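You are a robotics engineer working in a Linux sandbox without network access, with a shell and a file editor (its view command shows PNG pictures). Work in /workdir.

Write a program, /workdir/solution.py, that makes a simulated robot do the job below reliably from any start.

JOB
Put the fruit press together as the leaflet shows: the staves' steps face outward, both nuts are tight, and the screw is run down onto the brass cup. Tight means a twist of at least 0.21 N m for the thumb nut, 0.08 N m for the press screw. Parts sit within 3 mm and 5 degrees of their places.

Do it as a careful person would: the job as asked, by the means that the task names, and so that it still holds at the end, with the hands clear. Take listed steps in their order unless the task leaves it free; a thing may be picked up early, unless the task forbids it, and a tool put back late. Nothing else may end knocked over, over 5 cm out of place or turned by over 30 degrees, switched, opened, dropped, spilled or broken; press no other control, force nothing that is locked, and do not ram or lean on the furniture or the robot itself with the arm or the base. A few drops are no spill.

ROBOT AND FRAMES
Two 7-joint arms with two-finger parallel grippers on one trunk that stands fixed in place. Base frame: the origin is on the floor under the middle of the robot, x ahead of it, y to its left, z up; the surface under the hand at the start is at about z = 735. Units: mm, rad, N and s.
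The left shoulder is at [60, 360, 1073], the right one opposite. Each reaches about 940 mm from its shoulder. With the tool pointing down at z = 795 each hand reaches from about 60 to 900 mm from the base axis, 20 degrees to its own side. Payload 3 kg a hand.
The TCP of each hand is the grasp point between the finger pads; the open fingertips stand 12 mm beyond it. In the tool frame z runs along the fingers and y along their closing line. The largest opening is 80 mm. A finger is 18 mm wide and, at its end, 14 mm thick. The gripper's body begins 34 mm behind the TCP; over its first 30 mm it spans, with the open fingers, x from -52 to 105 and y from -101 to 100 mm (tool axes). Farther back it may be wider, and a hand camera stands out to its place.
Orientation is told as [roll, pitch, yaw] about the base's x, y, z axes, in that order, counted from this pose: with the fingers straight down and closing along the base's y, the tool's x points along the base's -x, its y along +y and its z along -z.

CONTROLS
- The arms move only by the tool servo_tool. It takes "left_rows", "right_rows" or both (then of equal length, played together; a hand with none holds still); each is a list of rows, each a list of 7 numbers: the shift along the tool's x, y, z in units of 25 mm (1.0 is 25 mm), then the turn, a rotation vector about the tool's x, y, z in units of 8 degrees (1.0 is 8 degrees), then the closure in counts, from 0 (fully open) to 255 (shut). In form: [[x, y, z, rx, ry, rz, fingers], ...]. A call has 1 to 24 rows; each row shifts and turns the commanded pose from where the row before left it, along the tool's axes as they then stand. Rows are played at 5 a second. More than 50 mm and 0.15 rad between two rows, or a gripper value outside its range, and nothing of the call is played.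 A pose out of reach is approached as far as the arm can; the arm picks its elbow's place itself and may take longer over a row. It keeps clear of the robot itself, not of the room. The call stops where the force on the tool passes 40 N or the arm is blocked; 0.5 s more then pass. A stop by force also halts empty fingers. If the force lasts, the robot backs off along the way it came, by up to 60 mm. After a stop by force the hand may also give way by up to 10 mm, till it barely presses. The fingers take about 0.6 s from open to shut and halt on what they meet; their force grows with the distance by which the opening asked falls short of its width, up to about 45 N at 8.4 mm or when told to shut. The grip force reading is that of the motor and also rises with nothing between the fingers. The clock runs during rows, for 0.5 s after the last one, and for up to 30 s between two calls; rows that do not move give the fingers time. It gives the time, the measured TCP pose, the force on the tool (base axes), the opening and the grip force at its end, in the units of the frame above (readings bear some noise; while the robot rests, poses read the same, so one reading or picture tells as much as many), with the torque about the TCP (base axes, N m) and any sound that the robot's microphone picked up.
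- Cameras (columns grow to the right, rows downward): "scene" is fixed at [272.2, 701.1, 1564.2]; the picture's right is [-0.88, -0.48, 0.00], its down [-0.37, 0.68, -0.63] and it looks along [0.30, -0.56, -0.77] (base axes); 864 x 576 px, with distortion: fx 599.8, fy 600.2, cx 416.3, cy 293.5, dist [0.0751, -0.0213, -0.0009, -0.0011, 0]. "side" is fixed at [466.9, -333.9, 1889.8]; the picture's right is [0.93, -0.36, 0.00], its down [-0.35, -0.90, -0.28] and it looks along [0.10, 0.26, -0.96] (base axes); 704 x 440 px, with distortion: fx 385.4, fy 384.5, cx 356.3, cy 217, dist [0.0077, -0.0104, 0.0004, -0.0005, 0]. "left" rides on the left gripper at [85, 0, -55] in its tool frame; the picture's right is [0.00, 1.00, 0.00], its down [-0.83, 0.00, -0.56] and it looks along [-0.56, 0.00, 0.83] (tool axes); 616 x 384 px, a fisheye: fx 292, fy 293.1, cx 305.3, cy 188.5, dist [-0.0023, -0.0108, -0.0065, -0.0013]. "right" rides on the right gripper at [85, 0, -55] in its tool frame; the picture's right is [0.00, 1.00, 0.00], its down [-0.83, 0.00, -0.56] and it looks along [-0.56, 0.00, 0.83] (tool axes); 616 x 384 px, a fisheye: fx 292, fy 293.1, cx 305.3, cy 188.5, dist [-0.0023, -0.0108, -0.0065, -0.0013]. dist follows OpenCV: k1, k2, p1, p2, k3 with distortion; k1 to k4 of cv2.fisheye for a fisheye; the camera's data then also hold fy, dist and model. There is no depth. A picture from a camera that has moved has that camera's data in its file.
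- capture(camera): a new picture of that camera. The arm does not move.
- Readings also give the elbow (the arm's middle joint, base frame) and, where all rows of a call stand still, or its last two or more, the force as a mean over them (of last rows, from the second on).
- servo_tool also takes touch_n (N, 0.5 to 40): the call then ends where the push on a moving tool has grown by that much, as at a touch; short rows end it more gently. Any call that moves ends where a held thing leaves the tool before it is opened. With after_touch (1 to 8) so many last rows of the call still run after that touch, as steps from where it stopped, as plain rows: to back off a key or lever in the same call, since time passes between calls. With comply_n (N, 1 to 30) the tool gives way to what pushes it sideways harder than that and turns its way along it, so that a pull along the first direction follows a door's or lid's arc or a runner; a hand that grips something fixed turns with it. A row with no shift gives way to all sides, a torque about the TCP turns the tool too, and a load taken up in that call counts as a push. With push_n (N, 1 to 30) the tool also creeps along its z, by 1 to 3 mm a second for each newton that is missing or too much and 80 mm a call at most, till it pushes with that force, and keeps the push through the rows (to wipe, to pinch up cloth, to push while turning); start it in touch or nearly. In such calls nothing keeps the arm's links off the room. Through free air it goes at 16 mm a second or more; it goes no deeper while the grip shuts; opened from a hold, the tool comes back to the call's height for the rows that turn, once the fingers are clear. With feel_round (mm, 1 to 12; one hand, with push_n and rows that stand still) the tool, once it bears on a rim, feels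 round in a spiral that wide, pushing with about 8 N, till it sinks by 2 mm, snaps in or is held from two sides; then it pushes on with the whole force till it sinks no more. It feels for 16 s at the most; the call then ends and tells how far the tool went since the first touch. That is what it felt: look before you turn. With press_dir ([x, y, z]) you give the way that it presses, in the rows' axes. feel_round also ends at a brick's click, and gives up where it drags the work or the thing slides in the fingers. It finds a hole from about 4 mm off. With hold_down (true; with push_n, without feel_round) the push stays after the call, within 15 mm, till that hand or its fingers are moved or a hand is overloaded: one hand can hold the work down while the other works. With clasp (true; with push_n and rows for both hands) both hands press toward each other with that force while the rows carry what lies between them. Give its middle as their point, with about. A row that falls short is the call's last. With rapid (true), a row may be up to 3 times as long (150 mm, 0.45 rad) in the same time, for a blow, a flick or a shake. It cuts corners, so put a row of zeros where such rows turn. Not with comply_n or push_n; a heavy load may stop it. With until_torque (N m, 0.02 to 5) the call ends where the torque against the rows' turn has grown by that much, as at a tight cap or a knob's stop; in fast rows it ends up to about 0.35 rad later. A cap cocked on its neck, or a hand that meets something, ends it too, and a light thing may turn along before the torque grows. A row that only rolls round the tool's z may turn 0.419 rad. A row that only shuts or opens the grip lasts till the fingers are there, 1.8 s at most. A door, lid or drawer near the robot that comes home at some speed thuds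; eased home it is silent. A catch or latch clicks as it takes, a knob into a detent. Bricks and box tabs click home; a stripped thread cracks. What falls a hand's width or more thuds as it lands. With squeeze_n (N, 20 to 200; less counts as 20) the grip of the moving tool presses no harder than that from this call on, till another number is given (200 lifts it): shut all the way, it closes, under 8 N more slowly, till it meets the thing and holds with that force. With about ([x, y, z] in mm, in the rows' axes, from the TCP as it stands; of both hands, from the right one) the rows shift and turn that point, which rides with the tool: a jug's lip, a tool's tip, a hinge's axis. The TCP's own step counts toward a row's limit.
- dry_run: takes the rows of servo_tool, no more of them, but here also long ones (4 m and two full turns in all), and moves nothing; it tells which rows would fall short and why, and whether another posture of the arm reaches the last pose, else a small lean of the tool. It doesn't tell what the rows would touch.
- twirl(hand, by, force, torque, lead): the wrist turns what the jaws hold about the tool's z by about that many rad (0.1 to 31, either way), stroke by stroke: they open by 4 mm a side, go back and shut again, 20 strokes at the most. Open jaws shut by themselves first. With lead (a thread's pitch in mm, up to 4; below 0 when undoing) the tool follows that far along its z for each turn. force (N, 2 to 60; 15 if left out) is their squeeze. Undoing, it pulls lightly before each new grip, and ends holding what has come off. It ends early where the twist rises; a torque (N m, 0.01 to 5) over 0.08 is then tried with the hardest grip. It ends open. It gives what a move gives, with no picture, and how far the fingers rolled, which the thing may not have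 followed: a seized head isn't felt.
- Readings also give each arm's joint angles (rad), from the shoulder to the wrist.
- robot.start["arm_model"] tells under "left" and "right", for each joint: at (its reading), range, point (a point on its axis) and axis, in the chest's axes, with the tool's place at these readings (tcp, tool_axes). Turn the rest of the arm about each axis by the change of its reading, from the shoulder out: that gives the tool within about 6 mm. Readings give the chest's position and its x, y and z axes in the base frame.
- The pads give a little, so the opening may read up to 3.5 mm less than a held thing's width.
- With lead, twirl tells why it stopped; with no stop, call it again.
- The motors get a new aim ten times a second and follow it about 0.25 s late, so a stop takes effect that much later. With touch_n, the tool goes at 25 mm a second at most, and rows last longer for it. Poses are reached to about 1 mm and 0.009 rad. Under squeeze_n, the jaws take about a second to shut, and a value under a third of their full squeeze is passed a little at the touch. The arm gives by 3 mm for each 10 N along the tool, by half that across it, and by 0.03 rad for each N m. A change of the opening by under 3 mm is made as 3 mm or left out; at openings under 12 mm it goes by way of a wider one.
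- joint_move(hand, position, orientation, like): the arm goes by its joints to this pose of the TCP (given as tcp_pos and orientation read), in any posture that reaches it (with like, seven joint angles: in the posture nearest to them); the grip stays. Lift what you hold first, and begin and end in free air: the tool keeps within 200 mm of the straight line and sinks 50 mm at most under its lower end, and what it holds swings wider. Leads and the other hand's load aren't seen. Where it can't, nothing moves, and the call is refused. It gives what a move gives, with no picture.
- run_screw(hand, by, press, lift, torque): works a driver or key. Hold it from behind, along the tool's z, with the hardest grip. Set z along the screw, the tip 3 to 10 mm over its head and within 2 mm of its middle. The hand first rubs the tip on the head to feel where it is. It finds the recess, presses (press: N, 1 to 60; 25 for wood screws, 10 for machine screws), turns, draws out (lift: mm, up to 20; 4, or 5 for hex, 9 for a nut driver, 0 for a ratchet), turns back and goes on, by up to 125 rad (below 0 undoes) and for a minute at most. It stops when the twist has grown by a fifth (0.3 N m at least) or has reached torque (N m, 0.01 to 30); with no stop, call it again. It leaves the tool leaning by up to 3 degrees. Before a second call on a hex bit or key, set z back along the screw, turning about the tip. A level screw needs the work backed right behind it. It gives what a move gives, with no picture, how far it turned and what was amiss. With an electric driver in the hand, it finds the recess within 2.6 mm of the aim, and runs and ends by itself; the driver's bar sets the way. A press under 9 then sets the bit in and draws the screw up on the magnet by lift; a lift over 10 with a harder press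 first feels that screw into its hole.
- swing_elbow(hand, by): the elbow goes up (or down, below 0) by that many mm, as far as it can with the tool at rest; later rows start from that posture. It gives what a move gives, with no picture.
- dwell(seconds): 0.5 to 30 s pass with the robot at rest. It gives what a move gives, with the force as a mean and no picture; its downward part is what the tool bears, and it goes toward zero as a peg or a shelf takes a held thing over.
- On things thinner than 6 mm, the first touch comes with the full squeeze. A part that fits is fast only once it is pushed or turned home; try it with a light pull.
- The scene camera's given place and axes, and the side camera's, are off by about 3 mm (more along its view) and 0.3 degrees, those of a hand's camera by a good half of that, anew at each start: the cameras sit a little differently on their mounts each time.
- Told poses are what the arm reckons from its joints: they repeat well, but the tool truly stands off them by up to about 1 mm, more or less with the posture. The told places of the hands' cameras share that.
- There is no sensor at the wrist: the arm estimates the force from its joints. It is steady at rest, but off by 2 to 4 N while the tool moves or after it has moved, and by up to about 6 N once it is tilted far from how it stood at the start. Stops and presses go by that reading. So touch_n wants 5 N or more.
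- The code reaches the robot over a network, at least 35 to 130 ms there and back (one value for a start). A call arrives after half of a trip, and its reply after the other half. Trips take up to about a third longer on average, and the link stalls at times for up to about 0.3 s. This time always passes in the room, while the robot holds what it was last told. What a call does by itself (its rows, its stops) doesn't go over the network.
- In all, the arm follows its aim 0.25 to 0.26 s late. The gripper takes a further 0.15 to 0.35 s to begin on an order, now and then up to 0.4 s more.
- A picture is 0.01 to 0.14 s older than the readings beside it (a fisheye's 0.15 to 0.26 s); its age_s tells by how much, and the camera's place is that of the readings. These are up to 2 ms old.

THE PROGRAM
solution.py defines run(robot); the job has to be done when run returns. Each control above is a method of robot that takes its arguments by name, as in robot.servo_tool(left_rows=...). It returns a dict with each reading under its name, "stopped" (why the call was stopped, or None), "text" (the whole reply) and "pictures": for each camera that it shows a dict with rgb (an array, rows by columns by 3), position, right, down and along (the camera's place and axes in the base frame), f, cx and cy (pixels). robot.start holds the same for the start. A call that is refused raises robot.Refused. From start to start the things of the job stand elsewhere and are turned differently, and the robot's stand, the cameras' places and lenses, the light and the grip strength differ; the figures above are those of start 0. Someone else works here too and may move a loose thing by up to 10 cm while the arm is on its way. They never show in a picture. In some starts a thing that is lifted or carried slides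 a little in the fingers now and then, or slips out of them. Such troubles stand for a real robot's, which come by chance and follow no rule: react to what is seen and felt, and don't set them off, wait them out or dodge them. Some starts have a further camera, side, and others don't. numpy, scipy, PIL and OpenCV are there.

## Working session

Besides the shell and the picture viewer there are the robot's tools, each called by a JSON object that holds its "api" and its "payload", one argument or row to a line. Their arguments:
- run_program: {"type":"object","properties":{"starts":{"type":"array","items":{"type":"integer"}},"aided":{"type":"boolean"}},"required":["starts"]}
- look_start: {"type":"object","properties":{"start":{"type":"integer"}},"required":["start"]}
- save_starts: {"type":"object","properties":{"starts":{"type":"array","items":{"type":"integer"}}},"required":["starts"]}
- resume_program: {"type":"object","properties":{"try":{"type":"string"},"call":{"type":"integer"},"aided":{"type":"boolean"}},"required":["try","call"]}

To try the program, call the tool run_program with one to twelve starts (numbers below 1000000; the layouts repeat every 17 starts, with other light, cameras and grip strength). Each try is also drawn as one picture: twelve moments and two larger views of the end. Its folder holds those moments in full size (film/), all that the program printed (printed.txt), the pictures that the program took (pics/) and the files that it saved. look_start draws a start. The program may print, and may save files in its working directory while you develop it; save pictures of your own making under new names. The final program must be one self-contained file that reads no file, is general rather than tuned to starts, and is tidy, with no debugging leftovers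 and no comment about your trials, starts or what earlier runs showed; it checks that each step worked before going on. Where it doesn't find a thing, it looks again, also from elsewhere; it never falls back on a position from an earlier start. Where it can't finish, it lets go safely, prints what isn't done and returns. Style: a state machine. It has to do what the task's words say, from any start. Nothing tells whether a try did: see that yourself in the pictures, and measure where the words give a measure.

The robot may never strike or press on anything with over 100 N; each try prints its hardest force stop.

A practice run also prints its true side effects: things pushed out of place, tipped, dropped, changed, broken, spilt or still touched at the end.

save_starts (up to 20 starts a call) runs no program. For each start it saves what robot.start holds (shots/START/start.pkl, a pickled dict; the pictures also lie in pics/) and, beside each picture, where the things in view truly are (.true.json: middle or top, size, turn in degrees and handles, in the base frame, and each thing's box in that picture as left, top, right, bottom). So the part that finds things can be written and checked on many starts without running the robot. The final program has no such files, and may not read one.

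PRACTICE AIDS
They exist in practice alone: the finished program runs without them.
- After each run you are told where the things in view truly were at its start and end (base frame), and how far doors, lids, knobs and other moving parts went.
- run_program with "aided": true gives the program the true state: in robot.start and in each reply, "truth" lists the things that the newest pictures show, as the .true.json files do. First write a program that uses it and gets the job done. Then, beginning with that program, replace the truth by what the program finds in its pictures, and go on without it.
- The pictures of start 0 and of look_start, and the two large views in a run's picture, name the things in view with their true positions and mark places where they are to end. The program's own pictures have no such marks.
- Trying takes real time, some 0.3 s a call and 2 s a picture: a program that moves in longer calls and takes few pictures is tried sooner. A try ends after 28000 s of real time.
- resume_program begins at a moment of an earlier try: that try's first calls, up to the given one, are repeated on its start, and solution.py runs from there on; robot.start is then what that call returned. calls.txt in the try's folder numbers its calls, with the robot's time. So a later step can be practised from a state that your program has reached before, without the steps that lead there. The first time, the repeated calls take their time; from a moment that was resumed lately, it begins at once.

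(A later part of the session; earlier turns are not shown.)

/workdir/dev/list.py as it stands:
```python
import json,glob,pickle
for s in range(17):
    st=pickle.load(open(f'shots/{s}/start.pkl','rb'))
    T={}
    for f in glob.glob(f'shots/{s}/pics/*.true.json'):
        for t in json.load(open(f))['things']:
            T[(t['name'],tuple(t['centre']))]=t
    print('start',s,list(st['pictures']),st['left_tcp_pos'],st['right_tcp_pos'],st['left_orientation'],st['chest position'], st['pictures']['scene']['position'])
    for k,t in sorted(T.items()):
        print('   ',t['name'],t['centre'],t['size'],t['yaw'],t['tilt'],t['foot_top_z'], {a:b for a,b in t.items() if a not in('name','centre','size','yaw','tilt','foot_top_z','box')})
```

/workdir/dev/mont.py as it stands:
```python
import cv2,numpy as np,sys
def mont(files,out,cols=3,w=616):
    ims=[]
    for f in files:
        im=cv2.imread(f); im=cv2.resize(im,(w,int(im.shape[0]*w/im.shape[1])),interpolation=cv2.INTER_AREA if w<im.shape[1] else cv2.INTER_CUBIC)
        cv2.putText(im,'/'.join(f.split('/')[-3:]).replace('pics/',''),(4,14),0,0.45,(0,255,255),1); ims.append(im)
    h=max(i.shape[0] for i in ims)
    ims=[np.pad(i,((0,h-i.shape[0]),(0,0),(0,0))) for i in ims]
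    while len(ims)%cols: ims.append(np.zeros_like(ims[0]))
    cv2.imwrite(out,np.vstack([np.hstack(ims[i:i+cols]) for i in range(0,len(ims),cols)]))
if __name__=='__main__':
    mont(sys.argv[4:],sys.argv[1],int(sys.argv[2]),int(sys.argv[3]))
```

```bash
cd /workdir && cat dev/f5.py dev/f1.py; python3 dev/list.py; cat shots/0/pics/000_scene.true.json | head -80
```

```text
from fit import *
import pickle
R0=np.diag([-1.,1,-1])
def toolcam(c):
    d=copy.copy(c); a=np.radians(34.2); d.o=np.array([85,0,-55.]); d.R=np.array([[0,1,0],[-np.cos(a),0,-np.sin(a)],[-np.sin(a),0,np.cos(a)]]); return d
def pads(p,w):
    a,t,zt,zb,t2=p; E=[]
    for s in(1,-1):
        y0=s*(w/2+1); y1=s*(w/2+t); y2=s*(w/2+t2)
        E+=[seg((a,y0,zt),(a,y1,zt),6,s),seg((a,y1,zt),(a,y1,zb),8,s),seg((a,y2,zb),(-a,y2,zb),8,s),seg((-a,y2,zb),(-a,y0,zb),5,s,0.2)]
    return np.vstack(E)
import fit as F
F.handmask=lambda c,uv:np.ones(len(uv),bool)
if __name__=='__main__':
    out=[];ms=[]
    P=np.array([8.7,8.2,12,-5.5,7.8])
    cams=[]
    for s in range(17):
        st=pickle.load(open(f'../shots/{s}/start.pkl','rb'))
        for h in('left','right'):
            c=Cam(st['pictures'][h]); R=Rot.from_euler('xyz',st[h+'_orientation']).as_matrix()@R0
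            if s<2: print(R.T@(c.o-st[h+'_tcp_pos']), c.R@R)
            cams.append((toolcam(c),st[h+'_gripper_width'],chan(c,[.33,.33,.33])))
    for it in range(3):
        ps=[];ms=[]
        for c,w,img in cams:
            p,m=fit(lambda p,c:pads(p,w),P,[1e-3]*5,[c],[img],msig=[2,2,2,.5,.5,.5],radii=(12,10,6,4,2),verbose=False)
            p,m=fit(lambda p,c:pads(p,w),P,[1,1,1e-3,1,1],[c],[img],m0=m,msig=[2,2,2,.5,.5,.5],radii=(2,1.5),verbose=False)
            ps.append(p);ms.append(m)
        P=np.median(ps,0); print(P,np.std(ps,0)); print(np.mean(ms,0),np.std(ms,0))
    np.set_printoptions(precision=2,suppress=True)
    print(np.array(ms)[:,:3].reshape(-1,6), [c.f for c,_,_ in cams[::2]],[w for _,w,_ in cams])
    tile([crop(corrected(c,m),140,250,480,350,3,corrected(c,m).proj(pads(P,w)[:,:3]),grid=False) for (c,w,_),m in list(zip(cams,ms))[:12]],'../out/a.png',2)
from fit import *
d='../runs/003_start0/pics/'
cams=[C(d+f'0{i}_right.png') for i in (42,45,47,50,54,56,59)]
def model(p,c):
    x,y,z,yaw,r,w,t=p; E=[]
    q=[(r-t/2,-w/2,0),(r+t/2,-w/2,0),(r+t/2,w/2,0),(r-t/2,w/2,0)]
    e=np.vstack([seg(q[i],q[(i+1)%4],(3,6)[i%2],-1,0.2) for i in range(4)])
    return np.vstack([place(place(e,0,0,0,18+36*k),x,y,z,yaw) for k in range(10)])
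imgs=[chan(c,[1,0,0]) for c in cams]
p,m=fit(model,[582,-118,795,-3,55,27,14.5],[5,5,5,3,3,2,2],cams,imgs,msig=[2,2,2,4,4,4],radii=(6,6,4,3,2,2,1.5))
p,m=fit(model,p,[5,5,5,3,3,2,2],cams,imgs,m0=m,msig=[2,2,2,4,4,4],radii=(2,1.5),vsig=[.3,.3,.3,1,1,1])
tile([crop(corrected(c,m),190,40,440,270,4,corrected(c,m).proj(model(p,c)[:,:3])) for c in cams[3:5]],'../out/a.png')
start 0 ['scene', 'right', 'left', 'side'] [513.9, 171.0, 1110.8] [459.7, -289.9, 1080.0] [0.0, 0.0, 0.002] [-0.0, 0.0, 1073.0] [ 272.2  701.1 1564.2]
    narrow hoop [853.0, 285.0, 743.0] [159.0, 126.0, 16.0] 122.0 0 [735.0, 751.0] {}
    press base [581.0, -112.0, 837.0] [235.0, 256.0, 205.0] 177.0 0 [735.0, 940.0] {}
    press beam [754.0, -402.0, 748.0] [228.0, 30.0, 26.0] -72.0 0 [735.0, 761.0] {}
    pressing plate [505.0, -325.0, 771.0] [93.0, 93.0, 72.0] -95.0 0 [735.0, 807.0] {}
    stave [485.0, 78.0, 793.0] [26.0, 14.0, 100.0] -93.0 0 [743.0, 843.0] {}
    stave [487.0, 129.0, 793.0] [26.0, 14.0, 100.0] -93.0 0 [743.0, 843.0] {}
    stave [527.0, 76.0, 793.0] [26.0, 14.0, 100.0] -93.0 0 [743.0, 843.0] {}
    stave [529.0, 127.0, 793.0] [26.0, 14.0, 100.0] -93.0 0 [743.0, 843.0] {}
    stave [568.0, 74.0, 793.0] [26.0, 14.0, 100.0] -93.0 0 [743.0, 843.0] {}
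    stave [571.0, 125.0, 793.0] [26.0, 14.0, 100.0] -93.0 0 [743.0, 843.0] {}
    stave [610.0, 72.0, 793.0] [26.0, 14.0, 100.0] -93.0 0 [743.0, 843.0] {}
    stave [613.0, 123.0, 793.0] [26.0, 14.0, 100.0] -93.0 0 [743.0, 843.0] {}
    stave [652.0, 69.0, 793.0] [26.0, 14.0, 100.0] -93.0 0 [743.0, 843.0] {}
    stave [655.0, 121.0, 793.0] [26.0, 14.0, 100.0] -93.0 0 [743.0, 843.0] {}
    thrust cup [610.0, -289.0, 743.0] [37.0, 37.0, 17.0] -116.0 0 [735.0, 752.0] {}
    wide hoop [578.0, 395.0, 743.0] [171.0, 138.0, 16.0] 106.0 0 [735.0, 751.0] {}
start 1 ['scene', 'right', 'left', 'side'] [648.3, 236.9, 1094.7] [530.0, -288.1, 1105.1] [0.0, 0.0, 0.0] [0.0, 0.2, 1073.0] [1675.7    2.  1797.9]
    narrow hoop [719.0, 208.0, 743.0] [159.0, 126.0, 16.0] 122.0 0 [735.0, 751.0] {}
    press base [623.0, -189.0, 837.0] [235.0, 256.0, 205.0] -91.0 0 [735.0, 940.0] {}
    press beam [892.0, -485.0, 748.0] [228.0, 30.0, 26.0] -16.0 0 [735.0, 761.0] {}
    pressing plate [668.0, -406.0, 771.0] [93.0, 93.0, 72.0] -153.0 0 [735.0, 807.0] {}
    stave [506.0, -21.0, 793.0] [26.0, 14.0, 100.0] -90.0 0 [743.0, 843.0] {}
    stave [506.0, 31.0, 793.0] [26.0, 14.0, 100.0] -90.0 0 [743.0, 843.0] {}
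    stave [548.0, -21.0, 793.0] [26.0, 14.0, 100.0] -90.0 0 [743.0, 843.0] {}
    stave [548.0, 31.0, 793.0] [26.0, 14.0, 100.0] -90.0 0 [743.0, 843.0] {}
    stave [590.0, -21.0, 793.0] [26.0, 14.0, 100.0] -90.0 0 [743.0, 843.0] {}
    stave [590.0, 31.0, 793.0] [26.0, 14.0, 100.0] -90.0 0 [743.0, 843.0] {}
    stave [632.0, -21.0, 793.0] [26.0, 14.0, 100.0] -90.0 0 [743.0, 843.0] {}
    stave [632.0, 31.0, 793.0] [26.0, 14.0, 100.0] -90.0 0 [743.0, 843.0] {}
    stave [674.0, -21.0, 793.0] [26.0, 14.0, 100.0] -90.0 0 [743.0, 843.0] {}
    stave [674.0, 31.0, 793.0] [26.0, 14.0, 100.0] -90.0 0 [743.0, 843.0] {}
    thrust cup [442.0, -542.0, 743.0] [37.0, 37.0, 17.0] 97.0 0 [735.0, 752.0] {}
    wide hoop [495.0, 165.0, 743.0] [171.0, 138.0, 16.0] -50.0 0 [735.0, 751.0] {}
start 2 ['scene', 'right', 'left', 'side'] [472.4, 206.7, 1115.8] [554.7, -266.7, 1053.2] [0.0, 0.0, 0.002] [-0.1, -0.2, 1073.0] [ 152.7 -807.9 1429.9]
    narrow hoop [807.0, 207.0, 743.0] [159.0, 126.0, 16.0] -64.0 0 [735.0, 751.0] {}
    press base [664.0, -75.0, 837.0] [235.0, 256.0, 205.0] -10.0 0 [735.0, 940.0] {}
    press beam [698.0, -426.0, 748.0] [228.0, 30.0, 26.0] -80.0 0 [735.0, 761.0] {}
    pressing plate [462.0, -317.0, 771.0] [93.0, 93.0, 72.0] -85.0 0 [735.0, 807.0] {}
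    stave [502.0, 175.0, 793.0] [26.0, 14.0, 100.0] -89.0 0 [743.0, 843.0] {}
    stave [503.0, 123.0, 793.0] [26.0, 14.0, 100.0] -89.0 0 [743.0, 843.0] {}
    stave [544.0, 176.0, 793.0] [26.0, 14.0, 100.0] -89.0 0 [743.0, 843.0] {}
    stave [545.0, 124.0, 793.0] [26.0, 14.0, 100.0] -89.0 0 [743.0, 843.0] {}
    stave [586.0, 176.0, 793.0] [26.0, 14.0, 100.0] -89.0 0 [743.0, 843.0] {}
    stave [587.0, 124.0, 793.0] [26.0, 14.0, 100.0] -89.0 0 [743.0, 843.0] {}
    stave [628.0, 177.0, 793.0] [26.0, 14.0, 100.0] -89.0 0 [743.0, 843.0] {}
    stave [629.0, 125.0, 793.0] [26.0, 14.0, 100.0] -89.0 0 [743.0, 843.0] {}
    stave [670.0, 178.0, 793.0] [26.0, 14.0, 100.0] -89.0 0 [743.0, 843.0] {}
    stave [671.0, 126.0, 793.0] [26.0, 14.0, 100.0] -89.0 0 [743.0, 843.0] {}
    thrust cup [465.0, -179.0, 743.0] [37.0, 37.0, 17.0] 159.0 0 [735.0, 752.0] {}
    wide hoop [525.0, 331.0, 743.0] [171.0, 138.0, 16.0] -39.0 0 [735.0, 751.0] {}
start 3 ['scene', 'right', 'left', 'side'] [564.9, 310.4, 1033.3] [528.9, -117.5, 1069.2] [0.0, 0.0, 0.0] [0.0, -0.1, 1072.9] [1151.7 -346.9 1715.5]
    narrow hoop [783.0, 433.0, 743.0] [159.0, 126.0, 16.0] -59.0 0 [735.0, 751.0] {}
    press base [717.0, -7.0, 837.0] [235.0, 256.0, 205.0] -91.0 0 [735.0, 940.0] {}
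    press beam [681.0, -388.0, 748.0] [228.0, 30.0, 26.0] -65.0 0 [735.0, 761.0] {}
    pressing plate [508.0, -96.0, 771.0] [93.0, 93.0, 72.0] 28.0 0 [735.0, 807.0] {}
    stave [546.0, 198.0, 793.0] [26.0, 14.0, 100.0] -92.0 0 [743.0, 843.0] {}
    stave [547.0, 250.0, 793.0] [26.0, 14.0, 100.0] -92.0 0 [743.0, 843.0] {}
    stave [588.0, 196.0, 793.0] [26.0, 14.0, 100.0] -92.0 0 [743.0, 843.0] {}
    stave [589.0, 248.0, 793.0] [26.0, 14.0, 100.0] -92.0 0 [743.0, 843.0] {}
    stave [630.0, 195.0, 793.0] [26.0, 14.0, 100.0] -92.0 0 [743.0, 843.0] {}
    stave [631.0, 247.0, 793.0] [26.0, 14.0, 100.0] -92.0 0 [743.0, 843.0] {}
    stave [672.0, 194.0, 793.0] [26.0, 14.0, 100.0] -92.0 0 [743.0, 843.0] {}
    stave [673.0, 246.0, 793.0] [26.0, 14.0, 100.0] -92.0 0 [743.0, 843.0] {}
    stave [714.0, 193.0, 793.0] [26.0, 14.0, 100.0] -92.0 0 [743.0, 843.0] {}
    stave [715.0, 245.0, 793.0] [26.0, 14.0, 100.0] -92.0 0 [743.0, 843.0] {}
    thrust cup [541.0, -228.0, 743.0] [37.0, 37.0, 17.0] 119.0 0 [735.0, 752.0] {}
    wide hoop [545.0, 419.0, 743.0] [171.0, 138.0, 16.0] 89.0 0 [735.0, 751.0] {}
start 4 ['scene', 'right', 'left', 'side'] [504.3, 328.0, 1110.8] [614.2, -163.1, 1106.0] [0.0, 0.0, 0.0] [0.1, 0.0, 1073.0] [ 319.7 -758.4 1473.8]
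    narrow hoop [840.0, 366.0, 743.0] [159.0, 126.0, 16.0] -2.0 0 [735.0, 751.0] {}
    press base [622.0, 3.0, 837.0] [235.0, 256.0, 205.0] -85.0 0 [735.0, 940.0] {}
    press beam [780.0, -256.0, 748.0] [228.0, 30.0, 26.0] -91.0 0 [735.0, 761.0] {}
    pressing plate [485.0, -214.0, 771.0] [93.0, 93.0, 72.0] -146.0 0 [735.0, 807.0] {}
    stave [556.0, 179.0, 793.0] [26.0, 14.0, 100.0] -90.0 0 [743.0, 843.0] {}
    stave [556.0, 231.0, 793.0] [26.0, 14.0, 100.0] -90.0 0 [743.0, 843.0] {}
    stave [598.0, 179.0, 793.0] [26.0, 14.0, 100.0] -90.0 0 [743.0, 843.0] {}
    stave [598.0, 231.0, 793.0] [26.0, 14.0, 100.0] -90.0 0 [743.0, 843.0] {}
    stave [640.0, 179.0, 793.0] [26.0, 14.0, 100.0] -90.0 0 [743.0, 843.0] {}
    stave [640.0, 231.0, 793.0] [26.0, 14.0, 100.0] -90.0 0 [743.0, 843.0] {}
    stave [682.0, 179.0, 793.0] [26.0, 14.0, 100.0] -90.0 0 [743.0, 843.0] {}
    stave [682.0, 231.0, 793.0] [26.0, 14.0, 100.0] -90.0 0 [743.0, 843.0] {}
    stave [724.0, 179.0, 793.0] [26.0, 14.0, 100.0] -90.0 0 [743.0, 843.0] {}
    stave [724.0, 231.0, 793.0] [26.0, 14.0, 100.0] -90.0 0 [743.0, 843.0] {}
    thrust cup [818.0, -89.0, 743.0] [37.0, 37.0, 17.0] -96.0 0 [735.0, 752.0] {}
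    wide hoop [591.0, 378.0, 743.0] [171.0, 138.0, 16.0] -24.0 0 [735.0, 751.0] {}
start 5 ['scene', 'right', 'left', 'side'] [677.6, 158.5, 1085.8] [472.6, -218.1, 1035.6] [-0.002, 0.0, 0.005] [0.2, 0.2, 1072.9] [ 643.4 -815.4 1648.8]
    narrow hoop [622.0, 246.0, 743.0] [159.0, 126.0, 16.0] -77.0 0 [735.0, 751.0] {}
    press base [590.0, -163.0, 837.0] [235.0, 256.0, 205.0] -83.0 0 [735.0, 940.0] {}
    press beam [711.0, -484.0, 748.0] [228.0, 30.0, 26.0] 87.0 0 [735.0, 761.0] {}
    pressing plate [367.0, -371.0, 771.0] [93.0, 93.0, 72.0] 178.0 0 [735.0, 807.0] {}
    stave [483.0, 21.0, 793.0] [26.0, 14.0, 100.0] -92.0 0 [743.0, 843.0] {}
    stave [485.0, 73.0, 793.0] [26.0, 14.0, 100.0] -92.0 0 [743.0, 843.0] {}
    stave [525.0, 19.0, 793.0] [26.0, 14.0, 100.0] -92.0 0 [743.0, 843.0] {}
    stave [527.0, 71.0, 793.0] [26.0, 14.0, 100.0] -92.0 0 [743.0, 843.0] {}
    stave [567.0, 17.0, 793.0] [26.0, 14.0, 100.0] -92.0 0 [743.0, 843.0] {}
    stave [569.0, 69.0, 793.0] [26.0, 14.0, 100.0] -92.0 0 [743.0, 843.0] {}
    stave [609.0, 15.0, 793.0] [26.0, 14.0, 100.0] -92.0 0 [743.0, 843.0] {}
    stave [611.0, 67.0, 793.0] [26.0, 14.0, 100.0] -92.0 0 [743.0, 843.0] {}
    stave [651.0, 14.0, 793.0] [26.0, 14.0, 100.0] -92.0 0 [743.0, 843.0] {}
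    stave [653.0, 66.0, 793.0] [26.0, 14.0, 100.0] -92.0 0 [743.0, 843.0] {}
    thrust cup [494.0, -506.0, 743.0] [37.0, 37.0, 17.0] 21.0 0 [735.0, 752.0] {}
    wide hoop [436.0, 257.0, 743.0] [171.0, 138.0, 16.0] -98.0 0 [735.0, 751.0] {}
start 6 ['scene', 'right', 'left', 'side'] [558.1, 271.7, 1076.0] [585.4, -260.7, 1113.2] [0.0, 0.0, 0.0] [-0.1, -0.1, 1073.0] [ -191.9 -1231.9  1948.3]
    narrow hoop [714.0, 334.0, 743.0] [159.0, 126.0, 16.0] 114.0 0 [735.0, 751.0] {}
    press base [630.0, -98.0, 837.0] [235.0, 256.0, 205.0] -92.0 0 [735.0, 940.0] {}
    press beam [833.0, -444.0, 748.0] [228.0, 30.0, 26.0] 89.0 0 [735.0, 761.0] {}
    pressing plate [487.0, -341.0, 771.0] [93.0, 93.0, 72.0] 180.0 0 [735.0, 807.0] {}
    stave [584.0, 123.0, 793.0] [26.0, 14.0, 100.0] -97.0 0 [743.0, 843.0] {}
    stave [590.0, 175.0, 793.0] [26.0, 14.0, 100.0] -97.0 0 [743.0, 843.0] {}
    stave [626.0, 118.0, 793.0] [26.0, 14.0, 100.0] -97.0 0 [743.0, 843.0] {}
    stave [631.0, 170.0, 793.0] [26.0, 14.0, 100.0] -97.0 0 [743.0, 843.0] {}
    stave [667.0, 114.0, 793.0] [26.0, 14.0, 100.0] -97.0 0 [743.0, 843.0] {}
    stave [673.0, 165.0, 793.0] [26.0, 14.0, 100.0] -97.0 0 [743.0, 843.0] {}
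    stave [709.0, 109.0, 793.0] [26.0, 14.0, 100.0] -97.0 0 [743.0, 843.0] {}
    stave [715.0, 160.0, 793.0] [26.0, 14.0, 100.0] -97.0 0 [743.0, 843.0] {}
    stave [751.0, 104.0, 793.0] [26.0, 14.0, 100.0] -97.0 0 [743.0, 843.0] {}
    stave [757.0, 156.0, 793.0] [26.0, 14.0, 100.0] -97.0 0 [743.0, 843.0] {}
    thrust cup [853.0, -143.0, 743.0] [37.0, 37.0, 17.0] -162.0 0 [735.0, 752.0] {}
    wide hoop [495.0, 312.0, 743.0] [171.0, 138.0, 16.0] 86.0 0 [735.0, 751.0] {}
start 7 ['scene', 'right', 'left', 'side'] [501.2, 436.5, 1113.5] [638.6, -117.2, 1101.4] [0.0, 0.0, 0.0] [0.2, 0.0, 1073.0] [1183.9  193.8 1654.9]
    narrow hoop [719.0, 452.0, 743.0] [159.0, 126.0, 16.0] -1.0 0 [735.0, 751.0] {}
    press base [569.0, 60.0, 837.0] [235.0, 256.0, 205.0] -88.0 0 [735.0, 940.0] {}
    press beam [676.0, -212.0, 748.0] [228.0, 30.0, 26.0] 81.0 0 [735.0, 761.0] {}
    pressing plate [434.0, -147.0, 771.0] [93.0, 93.0, 72.0] 159.0 0 [735.0, 807.0] {}
    stave [367.0, 270.0, 793.0] [26.0, 14.0, 100.0] -105.0 0 [743.0, 843.0] {}
    stave [380.0, 321.0, 793.0] [26.0, 14.0, 100.0] -105.0 0 [743.0, 843.0] {}
    stave [407.0, 260.0, 793.0] [26.0, 14.0, 100.0] -105.0 0 [743.0, 843.0] {}
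    stave [421.0, 310.0, 793.0] [26.0, 14.0, 100.0] -105.0 0 [743.0, 843.0] {}
    stave [448.0, 249.0, 793.0] [26.0, 14.0, 100.0] -105.0 0 [743.0, 843.0] {}
    stave [461.0, 299.0, 793.0] [26.0, 14.0, 100.0] -105.0 0 [743.0, 843.0] {}
    stave [488.0, 238.0, 793.0] [26.0, 14.0, 100.0] -105.0 0 [743.0, 843.0] {}
    stave [502.0, 288.0, 793.0] [26.0, 14.0, 100.0] -105.0 0 [743.0, 843.0] {}
    stave [529.0, 227.0, 793.0] [26.0, 14.0, 100.0] -105.0 0 [743.0, 843.0] {}
    stave [542.0, 277.0, 793.0] [26.0, 14.0, 100.0] -105.0 0 [743.0, 843.0] {}
    thrust cup [581.0, -123.0, 743.0] [37.0, 37.0, 17.0] -115.0 0 [735.0, 752.0] {}
    wide hoop [430.0, 527.0, 743.0] [171.0, 138.0, 16.0] -101.0 0 [735.0, 751.0] {}
start 8 ['scene', 'right', 'left', 'side'] [649.4, 190.8, 1116.8] [562.6, -399.7, 1116.6] [0.0, 0.0, 0.0] [-0.1, 0.2, 1073.2] [   94.1 -1343.6  2064.4]
    narrow hoop [715.0, 225.0, 743.0] [159.0, 126.0, 16.0] -33.0 0 [735.0, 751.0] {}
    press base [619.0, -151.0, 837.0] [235.0, 256.0, 205.0] -91.0 0 [735.0, 940.0] {}
    press beam [724.0, -439.0, 748.0] [228.0, 30.0, 26.0] -94.0 0 [735.0, 761.0] {}
    pressing plate [541.0, -355.0, 771.0] [93.0, 93.0, 72.0] 96.0 0 [735.0, 807.0] {}
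    stave [503.0, 25.0, 793.0] [26.0, 14.0, 100.0] -92.0 0 [743.0, 843.0] {}
    stave [505.0, 77.0, 793.0] [26.0, 14.0, 100.0] -92.0 0 [743.0, 843.0] {}
    stave [545.0, 23.0, 793.0] [26.0, 14.0, 100.0] -92.0 0 [743.0, 843.0] {}
    stave [547.0, 75.0, 793.0] [26.0, 14.0, 100.0] -92.0 0 [743.0, 843.0] {}
    stave [587.0, 22.0, 793.0] [26.0, 14.0, 100.0] -92.0 0 [743.0, 843.0] {}
    stave [589.0, 74.0, 793.0] [26.0, 14.0, 100.0] -92.0 0 [743.0, 843.0] {}
    stave [629.0, 20.0, 793.0] [26.0, 14.0, 100.0] -92.0 0 [743.0, 843.0] {}
    stave [631.0, 72.0, 793.0] [26.0, 14.0, 100.0] -92.0 0 [743.0, 843.0] {}
    stave [671.0, 19.0, 793.0] [26.0, 14.0, 100.0] -92.0 0 [743.0, 843.0] {}
    stave [673.0, 71.0, 793.0] [26.0, 14.0, 100.0] -92.0 0 [743.0, 843.0] {}
    thrust cup [500.0, -499.0, 743.0] [37.0, 37.0, 17.0] 60.0 0 [735.0, 752.0] {}
    wide hoop [530.0, 236.0, 743.0] [171.0, 138.0, 16.0] -49.0 0 [735.0, 751.0] {}
start 9 ['scene', 'right', 'left', 'side'] [537.6, 313.9, 1121.9] [557.2, -183.3, 1049.6] [0.0, 0.0, 0.0] [0.1, -0.2, 1073.0] [ 166.1 -710.9 1440.8]
    narrow hoop [846.0, 382.0, 743.0] [159.0, 126.0, 16.0] -4.0 0 [735.0, 751.0] {}
    press base [604.0, -22.0, 837.0] [235.0, 256.0, 205.0] -91.0 0 [735.0, 940.0] {}
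    press beam [783.0, -113.0, 748.0] [228.0, 30.0, 26.0] 98.0 0 [735.0, 761.0] {}
    pressing plate [460.0, -234.0, 771.0] [93.0, 93.0, 72.0] 40.0 0 [735.0, 807.0] {}
    stave [466.0, 223.0, 793.0] [26.0, 14.0, 100.0] -102.0 0 [743.0, 843.0] {}
    stave [477.0, 274.0, 793.0] [26.0, 14.0, 100.0] -102.0 0 [743.0, 843.0] {}
    stave [508.0, 214.0, 793.0] [26.0, 14.0, 100.0] -102.0 0 [743.0, 843.0] {}
    stave [519.0, 265.0, 793.0] [26.0, 14.0, 100.0] -102.0 0 [743.0, 843.0] {}
    stave [549.0, 205.0, 793.0] [26.0, 14.0, 100.0] -102.0 0 [743.0, 843.0] {}
    stave [560.0, 256.0, 793.0] [26.0, 14.0, 100.0] -102.0 0 [743.0, 843.0] {}
    stave [590.0, 196.0, 793.0] [26.0, 14.0, 100.0] -102.0 0 [743.0, 843.0] {}
    stave [601.0, 247.0, 793.0] [26.0, 14.0, 100.0] -102.0 0 [743.0, 843.0] {}
    stave [631.0, 188.0, 793.0] [26.0, 14.0, 100.0] -102.0 0 [743.0, 843.0] {}
    stave [642.0, 238.0, 793.0] [26.0, 14.0, 100.0] -102.0 0 [743.0, 843.0] {}
    thrust cup [447.0, -347.0, 743.0] [37.0, 37.0, 17.0] -93.0 0 [735.0, 752.0] {}
    wide hoop [570.0, 476.0, 743.0] [171.0, 138.0, 16.0] -96.0 0 [735.0, 751.0] {}
start 10 ['scene', 'right', 'left', 'side'] [458.9, 404.1, 1070.3] [554.6, -104.4, 1077.0] [0.0, 0.0, 0.002] [0.1, -0.0, 1073.1] [1362.5  101.  1613.6]
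    narrow hoop [783.0, 443.0, 743.0] [159.0, 126.0, 16.0] -76.0 0 [735.0, 751.0] {}
    press base [638.0, 69.0, 837.0] [235.0, 256.0, 205.0] -89.0 0 [735.0, 940.0] {}
    press beam [841.0, -220.0, 748.0] [228.0, 30.0, 26.0] -4.0 0 [735.0, 761.0] {}
    pressing plate [605.0, -150.0, 771.0] [93.0, 93.0, 72.0] 146.0 0 [735.0, 807.0] {}
    stave [567.0, 292.0, 793.0] [26.0, 14.0, 100.0] -89.0 0 [743.0, 843.0] {}
    stave [568.0, 240.0, 793.0] [26.0, 14.0, 100.0] -89.0 0 [743.0, 843.0] {}
    stave [609.0, 293.0, 793.0] [26.0, 14.0, 100.0] -89.0 0 [743.0, 843.0] {}
    stave [610.0, 241.0, 793.0] [26.0, 14.0, 100.0] -89.0 0 [743.0, 843.0] {}
    stave [651.0, 294.0, 793.0] [26.0, 14.0, 100.0] -89.0 0 [743.0, 843.0] {}
    stave [652.0, 242.0, 793.0] [26.0, 14.0, 100.0] -89.0 0 [743.0, 843.0] {}
    stave [693.0, 295.0, 793.0] [26.0, 14.0, 100.0] -89.0 0 [743.0, 843.0] {}
    stave [694.0, 243.0, 793.0] [26.0, 14.0, 100.0] -89.0 0 [743.0, 843.0] {}
    stave [735.0, 296.0, 793.0] [26.0, 14.0, 100.0] -89.0 0 [743.0, 843.0] {}
    stave [736.0, 244.0, 793.0] [26.0, 14.0, 100.0] -89.0 0 [743.0, 843.0] {}
    thrust cup [821.0, 20.0, 743.0] [37.0, 37.0, 17.0] -36.0 0 [735.0, 752.0] {}
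    wide hoop [537.0, 463.0, 743.0] [171.0, 138.0, 16.0] 1.0 0 [735.0, 751.0] {}
start 11 ['scene', 'right', 'left', 'side'] [606.7, 322.5, 1098.8] [534.6, -128.1, 1021.5] [0.0, 0.0, 0.0] [-0.2, -0.1, 1073.2] [ 356.2 -779.4 1530.3]
    narrow hoop [753.0, 315.0, 743.0] [159.0, 126.0, 16.0] -120.0 0 [735.0, 751.0] {}
    press base [516.0, 9.0, 837.0] [235.0, 256.0, 205.0] -90.0 0 [735.0, 940.0] {}
    press beam [684.0, -289.0, 748.0] [228.0, 30.0, 26.0] 93.0 0 [735.0, 761.0] {}
    pressing plate [378.0, -210.0, 771.0] [93.0, 93.0, 72.0] 169.0 0 [735.0, 807.0] {}
    stave [406.0, 179.0, 793.0] [26.0, 14.0, 100.0] -90.0 0 [743.0, 843.0] {}
    stave [406.0, 231.0, 793.0] [26.0, 14.0, 100.0] -90.0 0 [743.0, 843.0] {}
    stave [448.0, 179.0, 793.0] [26.0, 14.0, 100.0] -90.0 0 [743.0, 843.0] {}
    stave [448.0, 231.0, 793.0] [26.0, 14.0, 100.0] -90.0 0 [743.0, 843.0] {}
    stave [490.0, 179.0, 793.0] [26.0, 14.0, 100.0] -90.0 0 [743.0, 843.0] {}
    stave [490.0, 231.0, 793.0] [26.0, 14.0, 100.0] -90.0 0 [743.0, 843.0] {}
    stave [532.0, 179.0, 793.0] [26.0, 14.0, 100.0] -90.0 0 [743.0, 843.0] {}
    stave [532.0, 231.0, 793.0] [26.0, 14.0, 100.0] -90.0 0 [743.0, 843.0] {}
    stave [574.0, 179.0, 793.0] [26.0, 14.0, 100.0] -90.0 0 [743.0, 843.0] {}
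    stave [574.0, 231.0, 793.0] [26.0, 14.0, 100.0] -90.0 0 [743.0, 843.0] {}
    thrust cup [551.0, -192.0, 743.0] [37.0, 37.0, 17.0] 103.0 0 [735.0, 752.0] {}
    wide hoop [438.0, 417.0, 743.0] [171.0, 138.0, 16.0] -28.0 0 [735.0, 751.0] {}
start 12 ['scene', 'right', 'left', 'side'] [642.4, 276.8, 1085.7] [581.3, -292.8, 1047.6] [0.0, 0.0, 0.0] [-0.1, 0.1, 1073.2] [1698.5  -32.8 1838.4]
    narrow hoop [889.0, 227.0, 743.0] [159.0, 126.0, 16.0] 125.0 0 [735.0, 751.0] {}
    press base [654.0, -160.0, 837.0] [235.0, 256.0, 205.0] 169.0 0 [735.0, 940.0] {}
    press beam [838.0, -214.0, 748.0] [228.0, 30.0, 26.0] -84.0 0 [735.0, 761.0] {}
    pressing plate [552.0, -494.0, 771.0] [93.0, 93.0, 72.0] 74.0 0 [735.0, 807.0] {}
    stave [570.0, 76.0, 793.0] [26.0, 14.0, 100.0] -93.0 0 [743.0, 843.0] {}
    stave [572.0, 128.0, 793.0] [26.0, 14.0, 100.0] -93.0 0 [743.0, 843.0] {}
    stave [612.0, 74.0, 793.0] [26.0, 14.0, 100.0] -93.0 0 [743.0, 843.0] {}
    stave [614.0, 126.0, 793.0] [26.0, 14.0, 100.0] -93.0 0 [743.0, 843.0] {}
    stave [654.0, 72.0, 793.0] [26.0, 14.0, 100.0] -93.0 0 [743.0, 843.0] {}
    stave [656.0, 124.0, 793.0] [26.0, 14.0, 100.0] -93.0 0 [743.0, 843.0] {}
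    stave [696.0, 71.0, 793.0] [26.0, 14.0, 100.0] -93.0 0 [743.0, 843.0] {}
    stave [698.0, 122.0, 793.0] [26.0, 14.0, 100.0] -93.0 0 [743.0, 843.0] {}
    stave [738.0, 69.0, 793.0] [26.0, 14.0, 100.0] -93.0 0 [743.0, 843.0] {}
    stave [740.0, 121.0, 793.0] [26.0, 14.0, 100.0] -93.0 0 [743.0, 843.0] {}
    thrust cup [470.0, -130.0, 743.0] [37.0, 37.0, 17.0] -108.0 0 [735.0, 752.0] {}
    wide hoop [555.0, 310.0, 743.0] [171.0, 138.0, 16.0] 65.0 0 [735.0, 751.0] {}
start 13 ['scene', 'right', 'left', 'side'] [634.9, 267.9, 1058.4] [646.5, -232.2, 1057.5] [0.0, 0.0, 0.0] [-0.1, -0.1, 1072.9] [1252.9  316.7 1564.6]
    narrow hoop [791.0, 335.0, 743.0] [159.0, 126.0, 16.0] -44.0 0 [735.0, 751.0] {}
    press base [494.0, -49.0, 837.0] [235.0, 256.0, 205.0] -85.0 0 [735.0, 940.0] {}
    press beam [710.0, -413.0, 748.0] [228.0, 30.0, 26.0] -112.0 0 [735.0, 761.0] {}
    pressing plate [422.0, -270.0, 771.0] [93.0, 93.0, 72.0] 177.0 0 [735.0, 807.0] {}
    stave [425.0, 183.0, 793.0] [26.0, 14.0, 100.0] -89.0 0 [743.0, 843.0] {}
    stave [427.0, 131.0, 793.0] [26.0, 14.0, 100.0] -89.0 0 [743.0, 843.0] {}
    stave [467.0, 184.0, 793.0] [26.0, 14.0, 100.0] -89.0 0 [743.0, 843.0] {}
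    stave [469.0, 132.0, 793.0] [26.0, 14.0, 100.0] -89.0 0 [743.0, 843.0] {}
    stave [509.0, 185.0, 793.0] [26.0, 14.0, 100.0] -89.0 0 [743.0, 843.0] {}
    stave [511.0, 133.0, 793.0] [26.0, 14.0, 100.0] -89.0 0 [743.0, 843.0] {}
    stave [551.0, 186.0, 793.0] [26.0, 14.0, 100.0] -89.0 0 [743.0, 843.0] {}
    stave [553.0, 134.0, 793.0] [26.0, 14.0, 100.0] -89.0 0 [743.0, 843.0] {}
    stave [593.0, 187.0, 793.0] [26.0, 14.0, 100.0] -89.0 0 [743.0, 843.0] {}
    stave [595.0, 135.0, 793.0] [26.0, 14.0, 100.0] -89.0 0 [743.0, 843.0] {}
    thrust cup [692.0, -238.0, 743.0] [37.0, 37.0, 17.0] -116.0 0 [735.0, 752.0] {}
    wide hoop [459.0, 311.0, 743.0] [171.0, 138.0, 16.0] 171.0 0 [735.0, 751.0] {}
start 14 ['scene', 'right', 'left', 'side'] [471.2, 210.6, 1088.7] [503.9, -190.8, 1075.9] [0.0, 0.0, 0.002] [0.0, 0.2, 1072.9] [ 904.5  644.8 1598.9]
    narrow hoop [770.0, 262.0, 743.0] [159.0, 126.0, 16.0] -5.0 0 [735.0, 751.0] {}
    press base [649.0, -94.0, 837.0] [235.0, 256.0, 205.0] -87.0 0 [735.0, 940.0] {}
    press beam [794.0, -369.0, 748.0] [228.0, 30.0, 26.0] -105.0 0 [735.0, 761.0] {}
    pressing plate [516.0, -301.0, 771.0] [93.0, 93.0, 72.0] -2.0 0 [735.0, 807.0] {}
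    stave [581.0, 124.0, 793.0] [26.0, 14.0, 100.0] -89.0 0 [743.0, 843.0] {}
    stave [582.0, 72.0, 793.0] [26.0, 14.0, 100.0] -89.0 0 [743.0, 843.0] {}
    stave [623.0, 125.0, 793.0] [26.0, 14.0, 100.0] -89.0 0 [743.0, 843.0] {}
    stave [624.0, 73.0, 793.0] [26.0, 14.0, 100.0] -89.0 0 [743.0, 843.0] {}
    stave [665.0, 126.0, 793.0] [26.0, 14.0, 100.0] -89.0 0 [743.0, 843.0] {}
    stave [666.0, 74.0, 793.0] [26.0, 14.0, 100.0] -89.0 0 [743.0, 843.0] {}
    stave [707.0, 126.0, 793.0] [26.0, 14.0, 100.0] -89.0 0 [743.0, 843.0] {}
    stave [708.0, 74.0, 793.0] [26.0, 14.0, 100.0] -89.0 0 [743.0, 843.0] {}
    stave [749.0, 127.0, 793.0] [26.0, 14.0, 100.0] -89.0 0 [743.0, 843.0] {}
    stave [750.0, 75.0, 793.0] [26.0, 14.0, 100.0] -89.0 0 [743.0, 843.0] {}
    thrust cup [471.0, -86.0, 743.0] [37.0, 37.0, 17.0] -43.0 0 [735.0, 752.0] {}
    wide hoop [531.0, 318.0, 743.0] [171.0, 138.0, 16.0] 72.0 0 [735.0, 751.0] {}
start 15 ['scene', 'right', 'left', 'side'] [606.2, 243.1, 1081.6] [563.3, -240.8, 1087.5] [0.0, -0.002, 0.002] [-0.1, 0.0, 1072.9] [ -62.8 -753.8 1453. ]
    narrow hoop [627.0, 328.0, 743.0] [159.0, 126.0, 16.0] -167.0 0 [735.0, 751.0] {}
    press base [438.0, -50.0, 837.0] [235.0, 256.0, 205.0] -90.0 0 [735.0, 940.0] {}
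    press beam [578.0, -339.0, 748.0] [228.0, 30.0, 26.0] -77.0 0 [735.0, 761.0] {}
    pressing plate [342.0, -258.0, 771.0] [93.0, 93.0, 72.0] -94.0 0 [735.0, 807.0] {}
    stave [382.0, 172.0, 793.0] [26.0, 14.0, 100.0] -86.0 0 [743.0, 843.0] {}
    stave [385.0, 120.0, 793.0] [26.0, 14.0, 100.0] -86.0 0 [743.0, 843.0] {}
    stave [424.0, 174.0, 793.0] [26.0, 14.0, 100.0] -86.0 0 [743.0, 843.0] {}
    stave [427.0, 122.0, 793.0] [26.0, 14.0, 100.0] -86.0 0 [743.0, 843.0] {}
    stave [466.0, 177.0, 793.0] [26.0, 14.0, 100.0] -86.0 0 [743.0, 843.0] {}
    stave [469.0, 125.0, 793.0] [26.0, 14.0, 100.0] -86.0 0 [743.0, 843.0] {}
    stave [508.0, 180.0, 793.0] [26.0, 14.0, 100.0] -86.0 0 [743.0, 843.0] {}
    stave [511.0, 128.0, 793.0] [26.0, 14.0, 100.0] -86.0 0 [743.0, 843.0] {}
    stave [549.0, 182.0, 793.0] [26.0, 14.0, 100.0] -86.0 0 [743.0, 843.0] {}
    stave [553.0, 130.0, 793.0] [26.0, 14.0, 100.0] -86.0 0 [743.0, 843.0] {}
    thrust cup [475.0, -512.0, 743.0] [37.0, 37.0, 17.0] -126.0 0 [735.0, 752.0] {}
    wide hoop [355.0, 368.0, 743.0] [171.0, 138.0, 16.0] 160.0 0 [735.0, 751.0] {}
start 16 ['scene', 'right', 'left', 'side'] [548.1, 148.7, 1051.1] [474.9, -203.5, 1075.2] [0.0, 0.0, 0.002] [0.0, 0.1, 1072.9] [1016.2 -657.9 1651.5]
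    narrow hoop [757.0, 260.0, 743.0] [159.0, 126.0, 16.0] 39.0 0 [735.0, 751.0] {}
    press base [583.0, -85.0, 837.0] [235.0, 256.0, 205.0] -88.0 0 [735.0, 940.0] {}
    press beam [757.0, -449.0, 748.0] [228.0, 30.0, 26.0] 51.0 0 [735.0, 761.0] {}
    pressing plate [506.0, -310.0, 771.0] [93.0, 93.0, 72.0] 51.0 0 [735.0, 807.0] {}
    stave [440.0, 151.0, 793.0] [26.0, 14.0, 100.0] -89.0 0 [743.0, 843.0] {}
    stave [441.0, 99.0, 793.0] [26.0, 14.0, 100.0] -89.0 0 [743.0, 843.0] {}
    stave [482.0, 152.0, 793.0] [26.0, 14.0, 100.0] -89.0 0 [743.0, 843.0] {}
    stave [483.0, 100.0, 793.0] [26.0, 14.0, 100.0] -89.0 0 [743.0, 843.0] {}
    stave [524.0, 153.0, 793.0] [26.0, 14.0, 100.0] -89.0 0 [743.0, 843.0] {}
    stave [525.0, 101.0, 793.0] [26.0, 14.0, 100.0] -89.0 0 [743.0, 843.0] {}
    stave [566.0, 153.0, 793.0] [26.0, 14.0, 100.0] -89.0 0 [743.0, 843.0] {}
    stave [567.0, 101.0, 793.0] [26.0, 14.0, 100.0] -89.0 0 [743.0, 843.0] {}
    stave [608.0, 154.0, 793.0] [26.0, 14.0, 100.0] -89.0 0 [743.0, 843.0] {}
    stave [609.0, 102.0, 793.0] [26.0, 14.0, 100.0] -89.0 0 [743.0, 843.0] {}
    thrust cup [365.0, -198.0, 743.0] [37.0, 37.0, 17.0] 160.0 0 [735.0, 752.0] {}
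    wide hoop [409.0, 309.0, 743.0] [171.0, 138.0, 16.0] 14.0 0 [735.0, 751.0] {}
{"time_s": 0.0, "things": [{"name": "press base", "centre": [581.0, -112.0, 837.0], "size": [235.0, 256.0, 205.0], "yaw": 177.0, "tilt": 0, "foot_top_z": [735.0, 940.0], "box": [415, 151, 539, 257]}, {"name": "stave", "centre": [487.0, 129.0, 793.0], "size": [26.0, 14.0, 100.0], "yaw": -93.0, "tilt": 0, "foot_top_z": [743.0, 843.0], "box": [456, 282, 473, 328]}, {"name": "stave", "centre": [485.0, 78.0, 793.0], "size": [26.0, 14.0, 100.0], "yaw": -93.0, "tilt": 0, "foot_top_z": [743.0, 843.0], "box": [472, 262, 488, 307]}, {"name": "stave", "centre": [529.0, 127.0, 793.0], "size": [26.0, 14.0, 100.0], "yaw": -93.0, "tilt": 0, "foot_top_z": [743.0, 843.0], "box": [434, 272, 450, 318]}, {"name": "stave", "centre": [527.0, 76.0, 793.0], "size": [26.0, 14.0, 100.0], "yaw": -93.0, "tilt": 0, "foot_top_z": [743.0, 843.0], "box": [449, 252, 465, 297]}, {"name": "stave", "centre": [571.0, 125.0, 793.0], "size": [26.0, 14.0, 100.0], "yaw": -93.0, "tilt": 0, "foot_top_z": [743.0, 843.0], "box": [413, 262, 428, 308]}, {"name": "stave", "centre": [568.0, 74.0, 793.0], "size": [26.0, 14.0, 100.0], "yaw": -93.0, "tilt": 0, "foot_top_z": [743.0, 843.0], "box": [428, 242, 443, 287]}, {"name": "stave", "centre": [613.0, 123.0, 793.0], "size": [26.0, 14.0, 100.0], "yaw": -93.0, "tilt": 0, "foot_top_z": [743.0, 843.0], "box": [390, 252, 407, 298]}, {"name": "stave", "centre": [610.0, 72.0, 793.0], "size": [26.0, 14.0, 100.0], "yaw": -93.0, "tilt": 0, "foot_top_z": [743.0, 843.0], "box": [407, 234, 422, 277]}, {"name": "stave", "centre": [655.0, 121.0, 793.0], "size": [26.0, 14.0, 100.0], "yaw": -93.0, "tilt": 0, "foot_top_z": [743.0, 843.0], "box": [369, 243, 386, 288]}, {"name": "stave", "centre": [652.0, 69.0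, 793.0], "size": [26.0, 14.0, 100.0], "yaw": -93.0, "tilt": 0, "foot_top_z": [743.0, 843.0], "box": [386, 225, 402, 268]}, {"name": "wide hoop", "centre": [578.0, 395.0, 743.0], "size": [171.0, 138.0, 16.0], "yaw": 106.0, "tilt": 0, "foot_top_z": [735.0, 751.0], "box": [282, 379, 377, 489]}, {"name": "narrow hoop", "centre": [853.0, 285.0, 743.0], "size": [159.0, 126.0, 16.0], "yaw": 122.0, "tilt": 0, "foot_top_z": [735.0, 751.0], "box": [192, 272, 270, 351]}, {"name": "pressing plate", "centre": [505.0, -325.0, 771.0], "size": [93.0, 93.0, 72.0], "yaw": -95.0, "tilt": 0, "foot_top_z": [735.0, 807.0], "box": [524, 141, 570, 188]}, {"name": "thrust cup", "centre": [610.0, -289.0, 743.0], "size": [37.0, 37.0, 17.0], "yaw": -116.0, "tilt": 0, "foot_top_z": [735.0, 752.0], "box": [489, 157, 504, 163]}, {"name": "press beam", "centre": [754.0, -402.0, 748.0], "size": [228.0, 30.0, 26.0], "yaw": -72.0, "tilt": 0, "foot_top_z": [735.0, 761.0]}]}
```

View /workdir/start0/pics/000_scene.png

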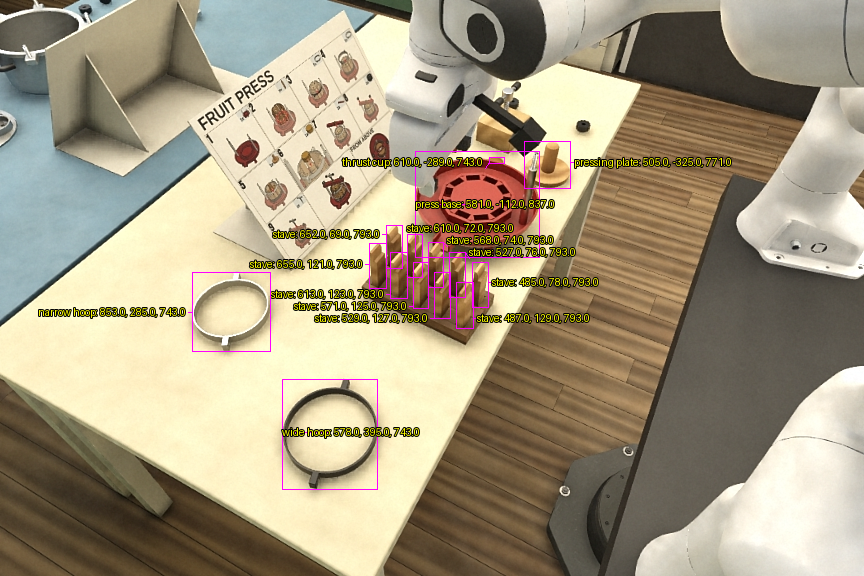

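```bash
cd /workdir && ls out runs/*/pics | head -150; cat runs/003_start0/calls.txt | cut -c1-150 | head -80
```

```text
out:
a.png
b.png
c.png
leaf_005.png
leaf_007.png
leaf_009.png
leaf_011.png
leaf_014.png
leaf_016.png
leaf_018.png
leaf_020.png
leaf_025.png

runs/002_start0/pics:
000_left.json
000_left.png
000_right.json
000_right.png
000_scene.json
000_scene.png
000_side.json
000_side.png
005_right.json
005_right.png
007_right.json
007_right.png
009_right.json
009_right.png
011_right.json
011_right.png
014_right.json
014_right.png
016_right.json
016_right.png
018_right.json
018_right.png
020_right.json
020_right.png
025_right.json
025_right.png
027_scene.json
027_scene.png

runs/003_start0/pics:
000_left.json
000_left.png
000_right.json
000_right.png
000_scene.json
000_scene.png
000_side.json
000_side.png
003_left.json
003_left.png
006_left.json
006_left.png
008_left.json
008_left.png
011_left.json
011_left.png
013_left.json
013_left.png
017_left.json
017_left.png
020_left.json
020_left.png
024_left.json
024_left.png
026_left.json
026_left.png
029_left.json
029_left.png
031_left.json
031_left.png
035_left.json
035_left.png
037_left.json
037_left.png
042_right.json
042_right.png
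045_right.json
045_right.png
047_right.json
047_right.png
050_right.json
050_right.png
054_right.json
054_right.png
056_right.json
056_right.png
059_right.json
059_right.png
063_right.json
063_right.png
065_right.json
065_right.png
070_right.json
070_right.png
072_right.json
072_right.png
076_right.json
076_right.png
081_right.json
081_right.png
084_right.json
084_right.png
089_right.json
089_right.png
091_right.json
091_right.png

runs/004_start0/pics:
000_left.json
000_left.png
000_right.json
000_right.png
000_scene.json
000_scene.png
000_side.json
000_side.png
039_right.json
039_right.png
042_right.json
042_right.png
046_right.json
046_right.png
050_right.json
050_right.png
061_left.json
061_left.png
064_left.json
064_left.png
068_left.json
068_left.png
071_left.json
071_left.png
075_left.json
075_left.png
079_right.json
079_right.png
081_left.json
081_left.png
085_right.json
085_right.png
1 2.0 s servo_tool
2 3.6 s servo_tool
3 3.7 s capture
4 5.9 s servo_tool
5 6.0 s capture
6 9.6 s servo_tool
7 9.7 s capture
8 11.3 s servo_tool
9 11.4 s capture
10 12.8 s servo_tool
11 12.9 s capture
12 15.0 s servo_tool
13 17.2 s servo_tool
14 17.3 s capture
15 19.1 s servo_tool
16 20.5 s servo_tool
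17 20.6 s capture
18 22.8 s servo_tool
19 24.4 s servo_tool
20 24.5 s capture
21 26.7 s servo_tool
22 26.8 s capture
23 30.4 s servo_tool
24 30.5 s capture
25 33.1 s servo_tool
26 33.2 s capture
27 35.2 s servo_tool
28 36.9 s servo_tool
29 37.0 s capture
30 38.4 s servo_tool
31 38.5 s capture
32 42.1 s servo_tool
33 44.9 s servo_tool
34 47.0 s servo_tool
35 47.1 s capture
36 48.9 s servo_tool
37 49.0 s capture
38 50.9 s servo_tool
39 51.0 s capture
40 55.1 s servo_tool
41 55.2 s capture
42 59.2 s servo_tool
43 61.0 s servo_tool
44 61.1 s capture
45 61.9 s servo_tool
46 62.0 s capture
47 63.4 s servo_tool
48 64.8 s servo_tool
49 64.9 s capture
50 68.0 s servo_tool
51 69.6 s servo_tool
52 69.7 s capture
53 71.2 s servo_tool
54 71.3 s capture
55 72.7 s servo_tool
56 74.1 s servo_tool
57 74.9 s servo_tool
58 75.0 s capture
59 76.5 s servo_tool
60 76.5 s capture
61 78.7 s servo_tool
62 80.8 s servo_tool
63 80.9 s capture
64 82.9 s servo_tool
65 84.7 s servo_tool
66 86.1 s servo_tool
67 86.2 s capture
68 88.0 s servo_tool
69 89.6 s servo_tool
70 89.7 s capture
71 91.1 s servo_tool
72 93.4 s servo_tool
73 94.8 s servo_tool
74 94.9 s capture
75 96.7 s servo_tool
76 96.8 s capture
77 99.4 s servo_tool
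```

```bash
cd /workdir && python3 dev/mont.py out/a.png 3 616 runs/003_start0/pics/0{03,08,13,20,26,31,37}_left.png runs/003_start0/pics/0{42,47,54,63,70,76,84,91}_right.png
```

```text
(no output)
```

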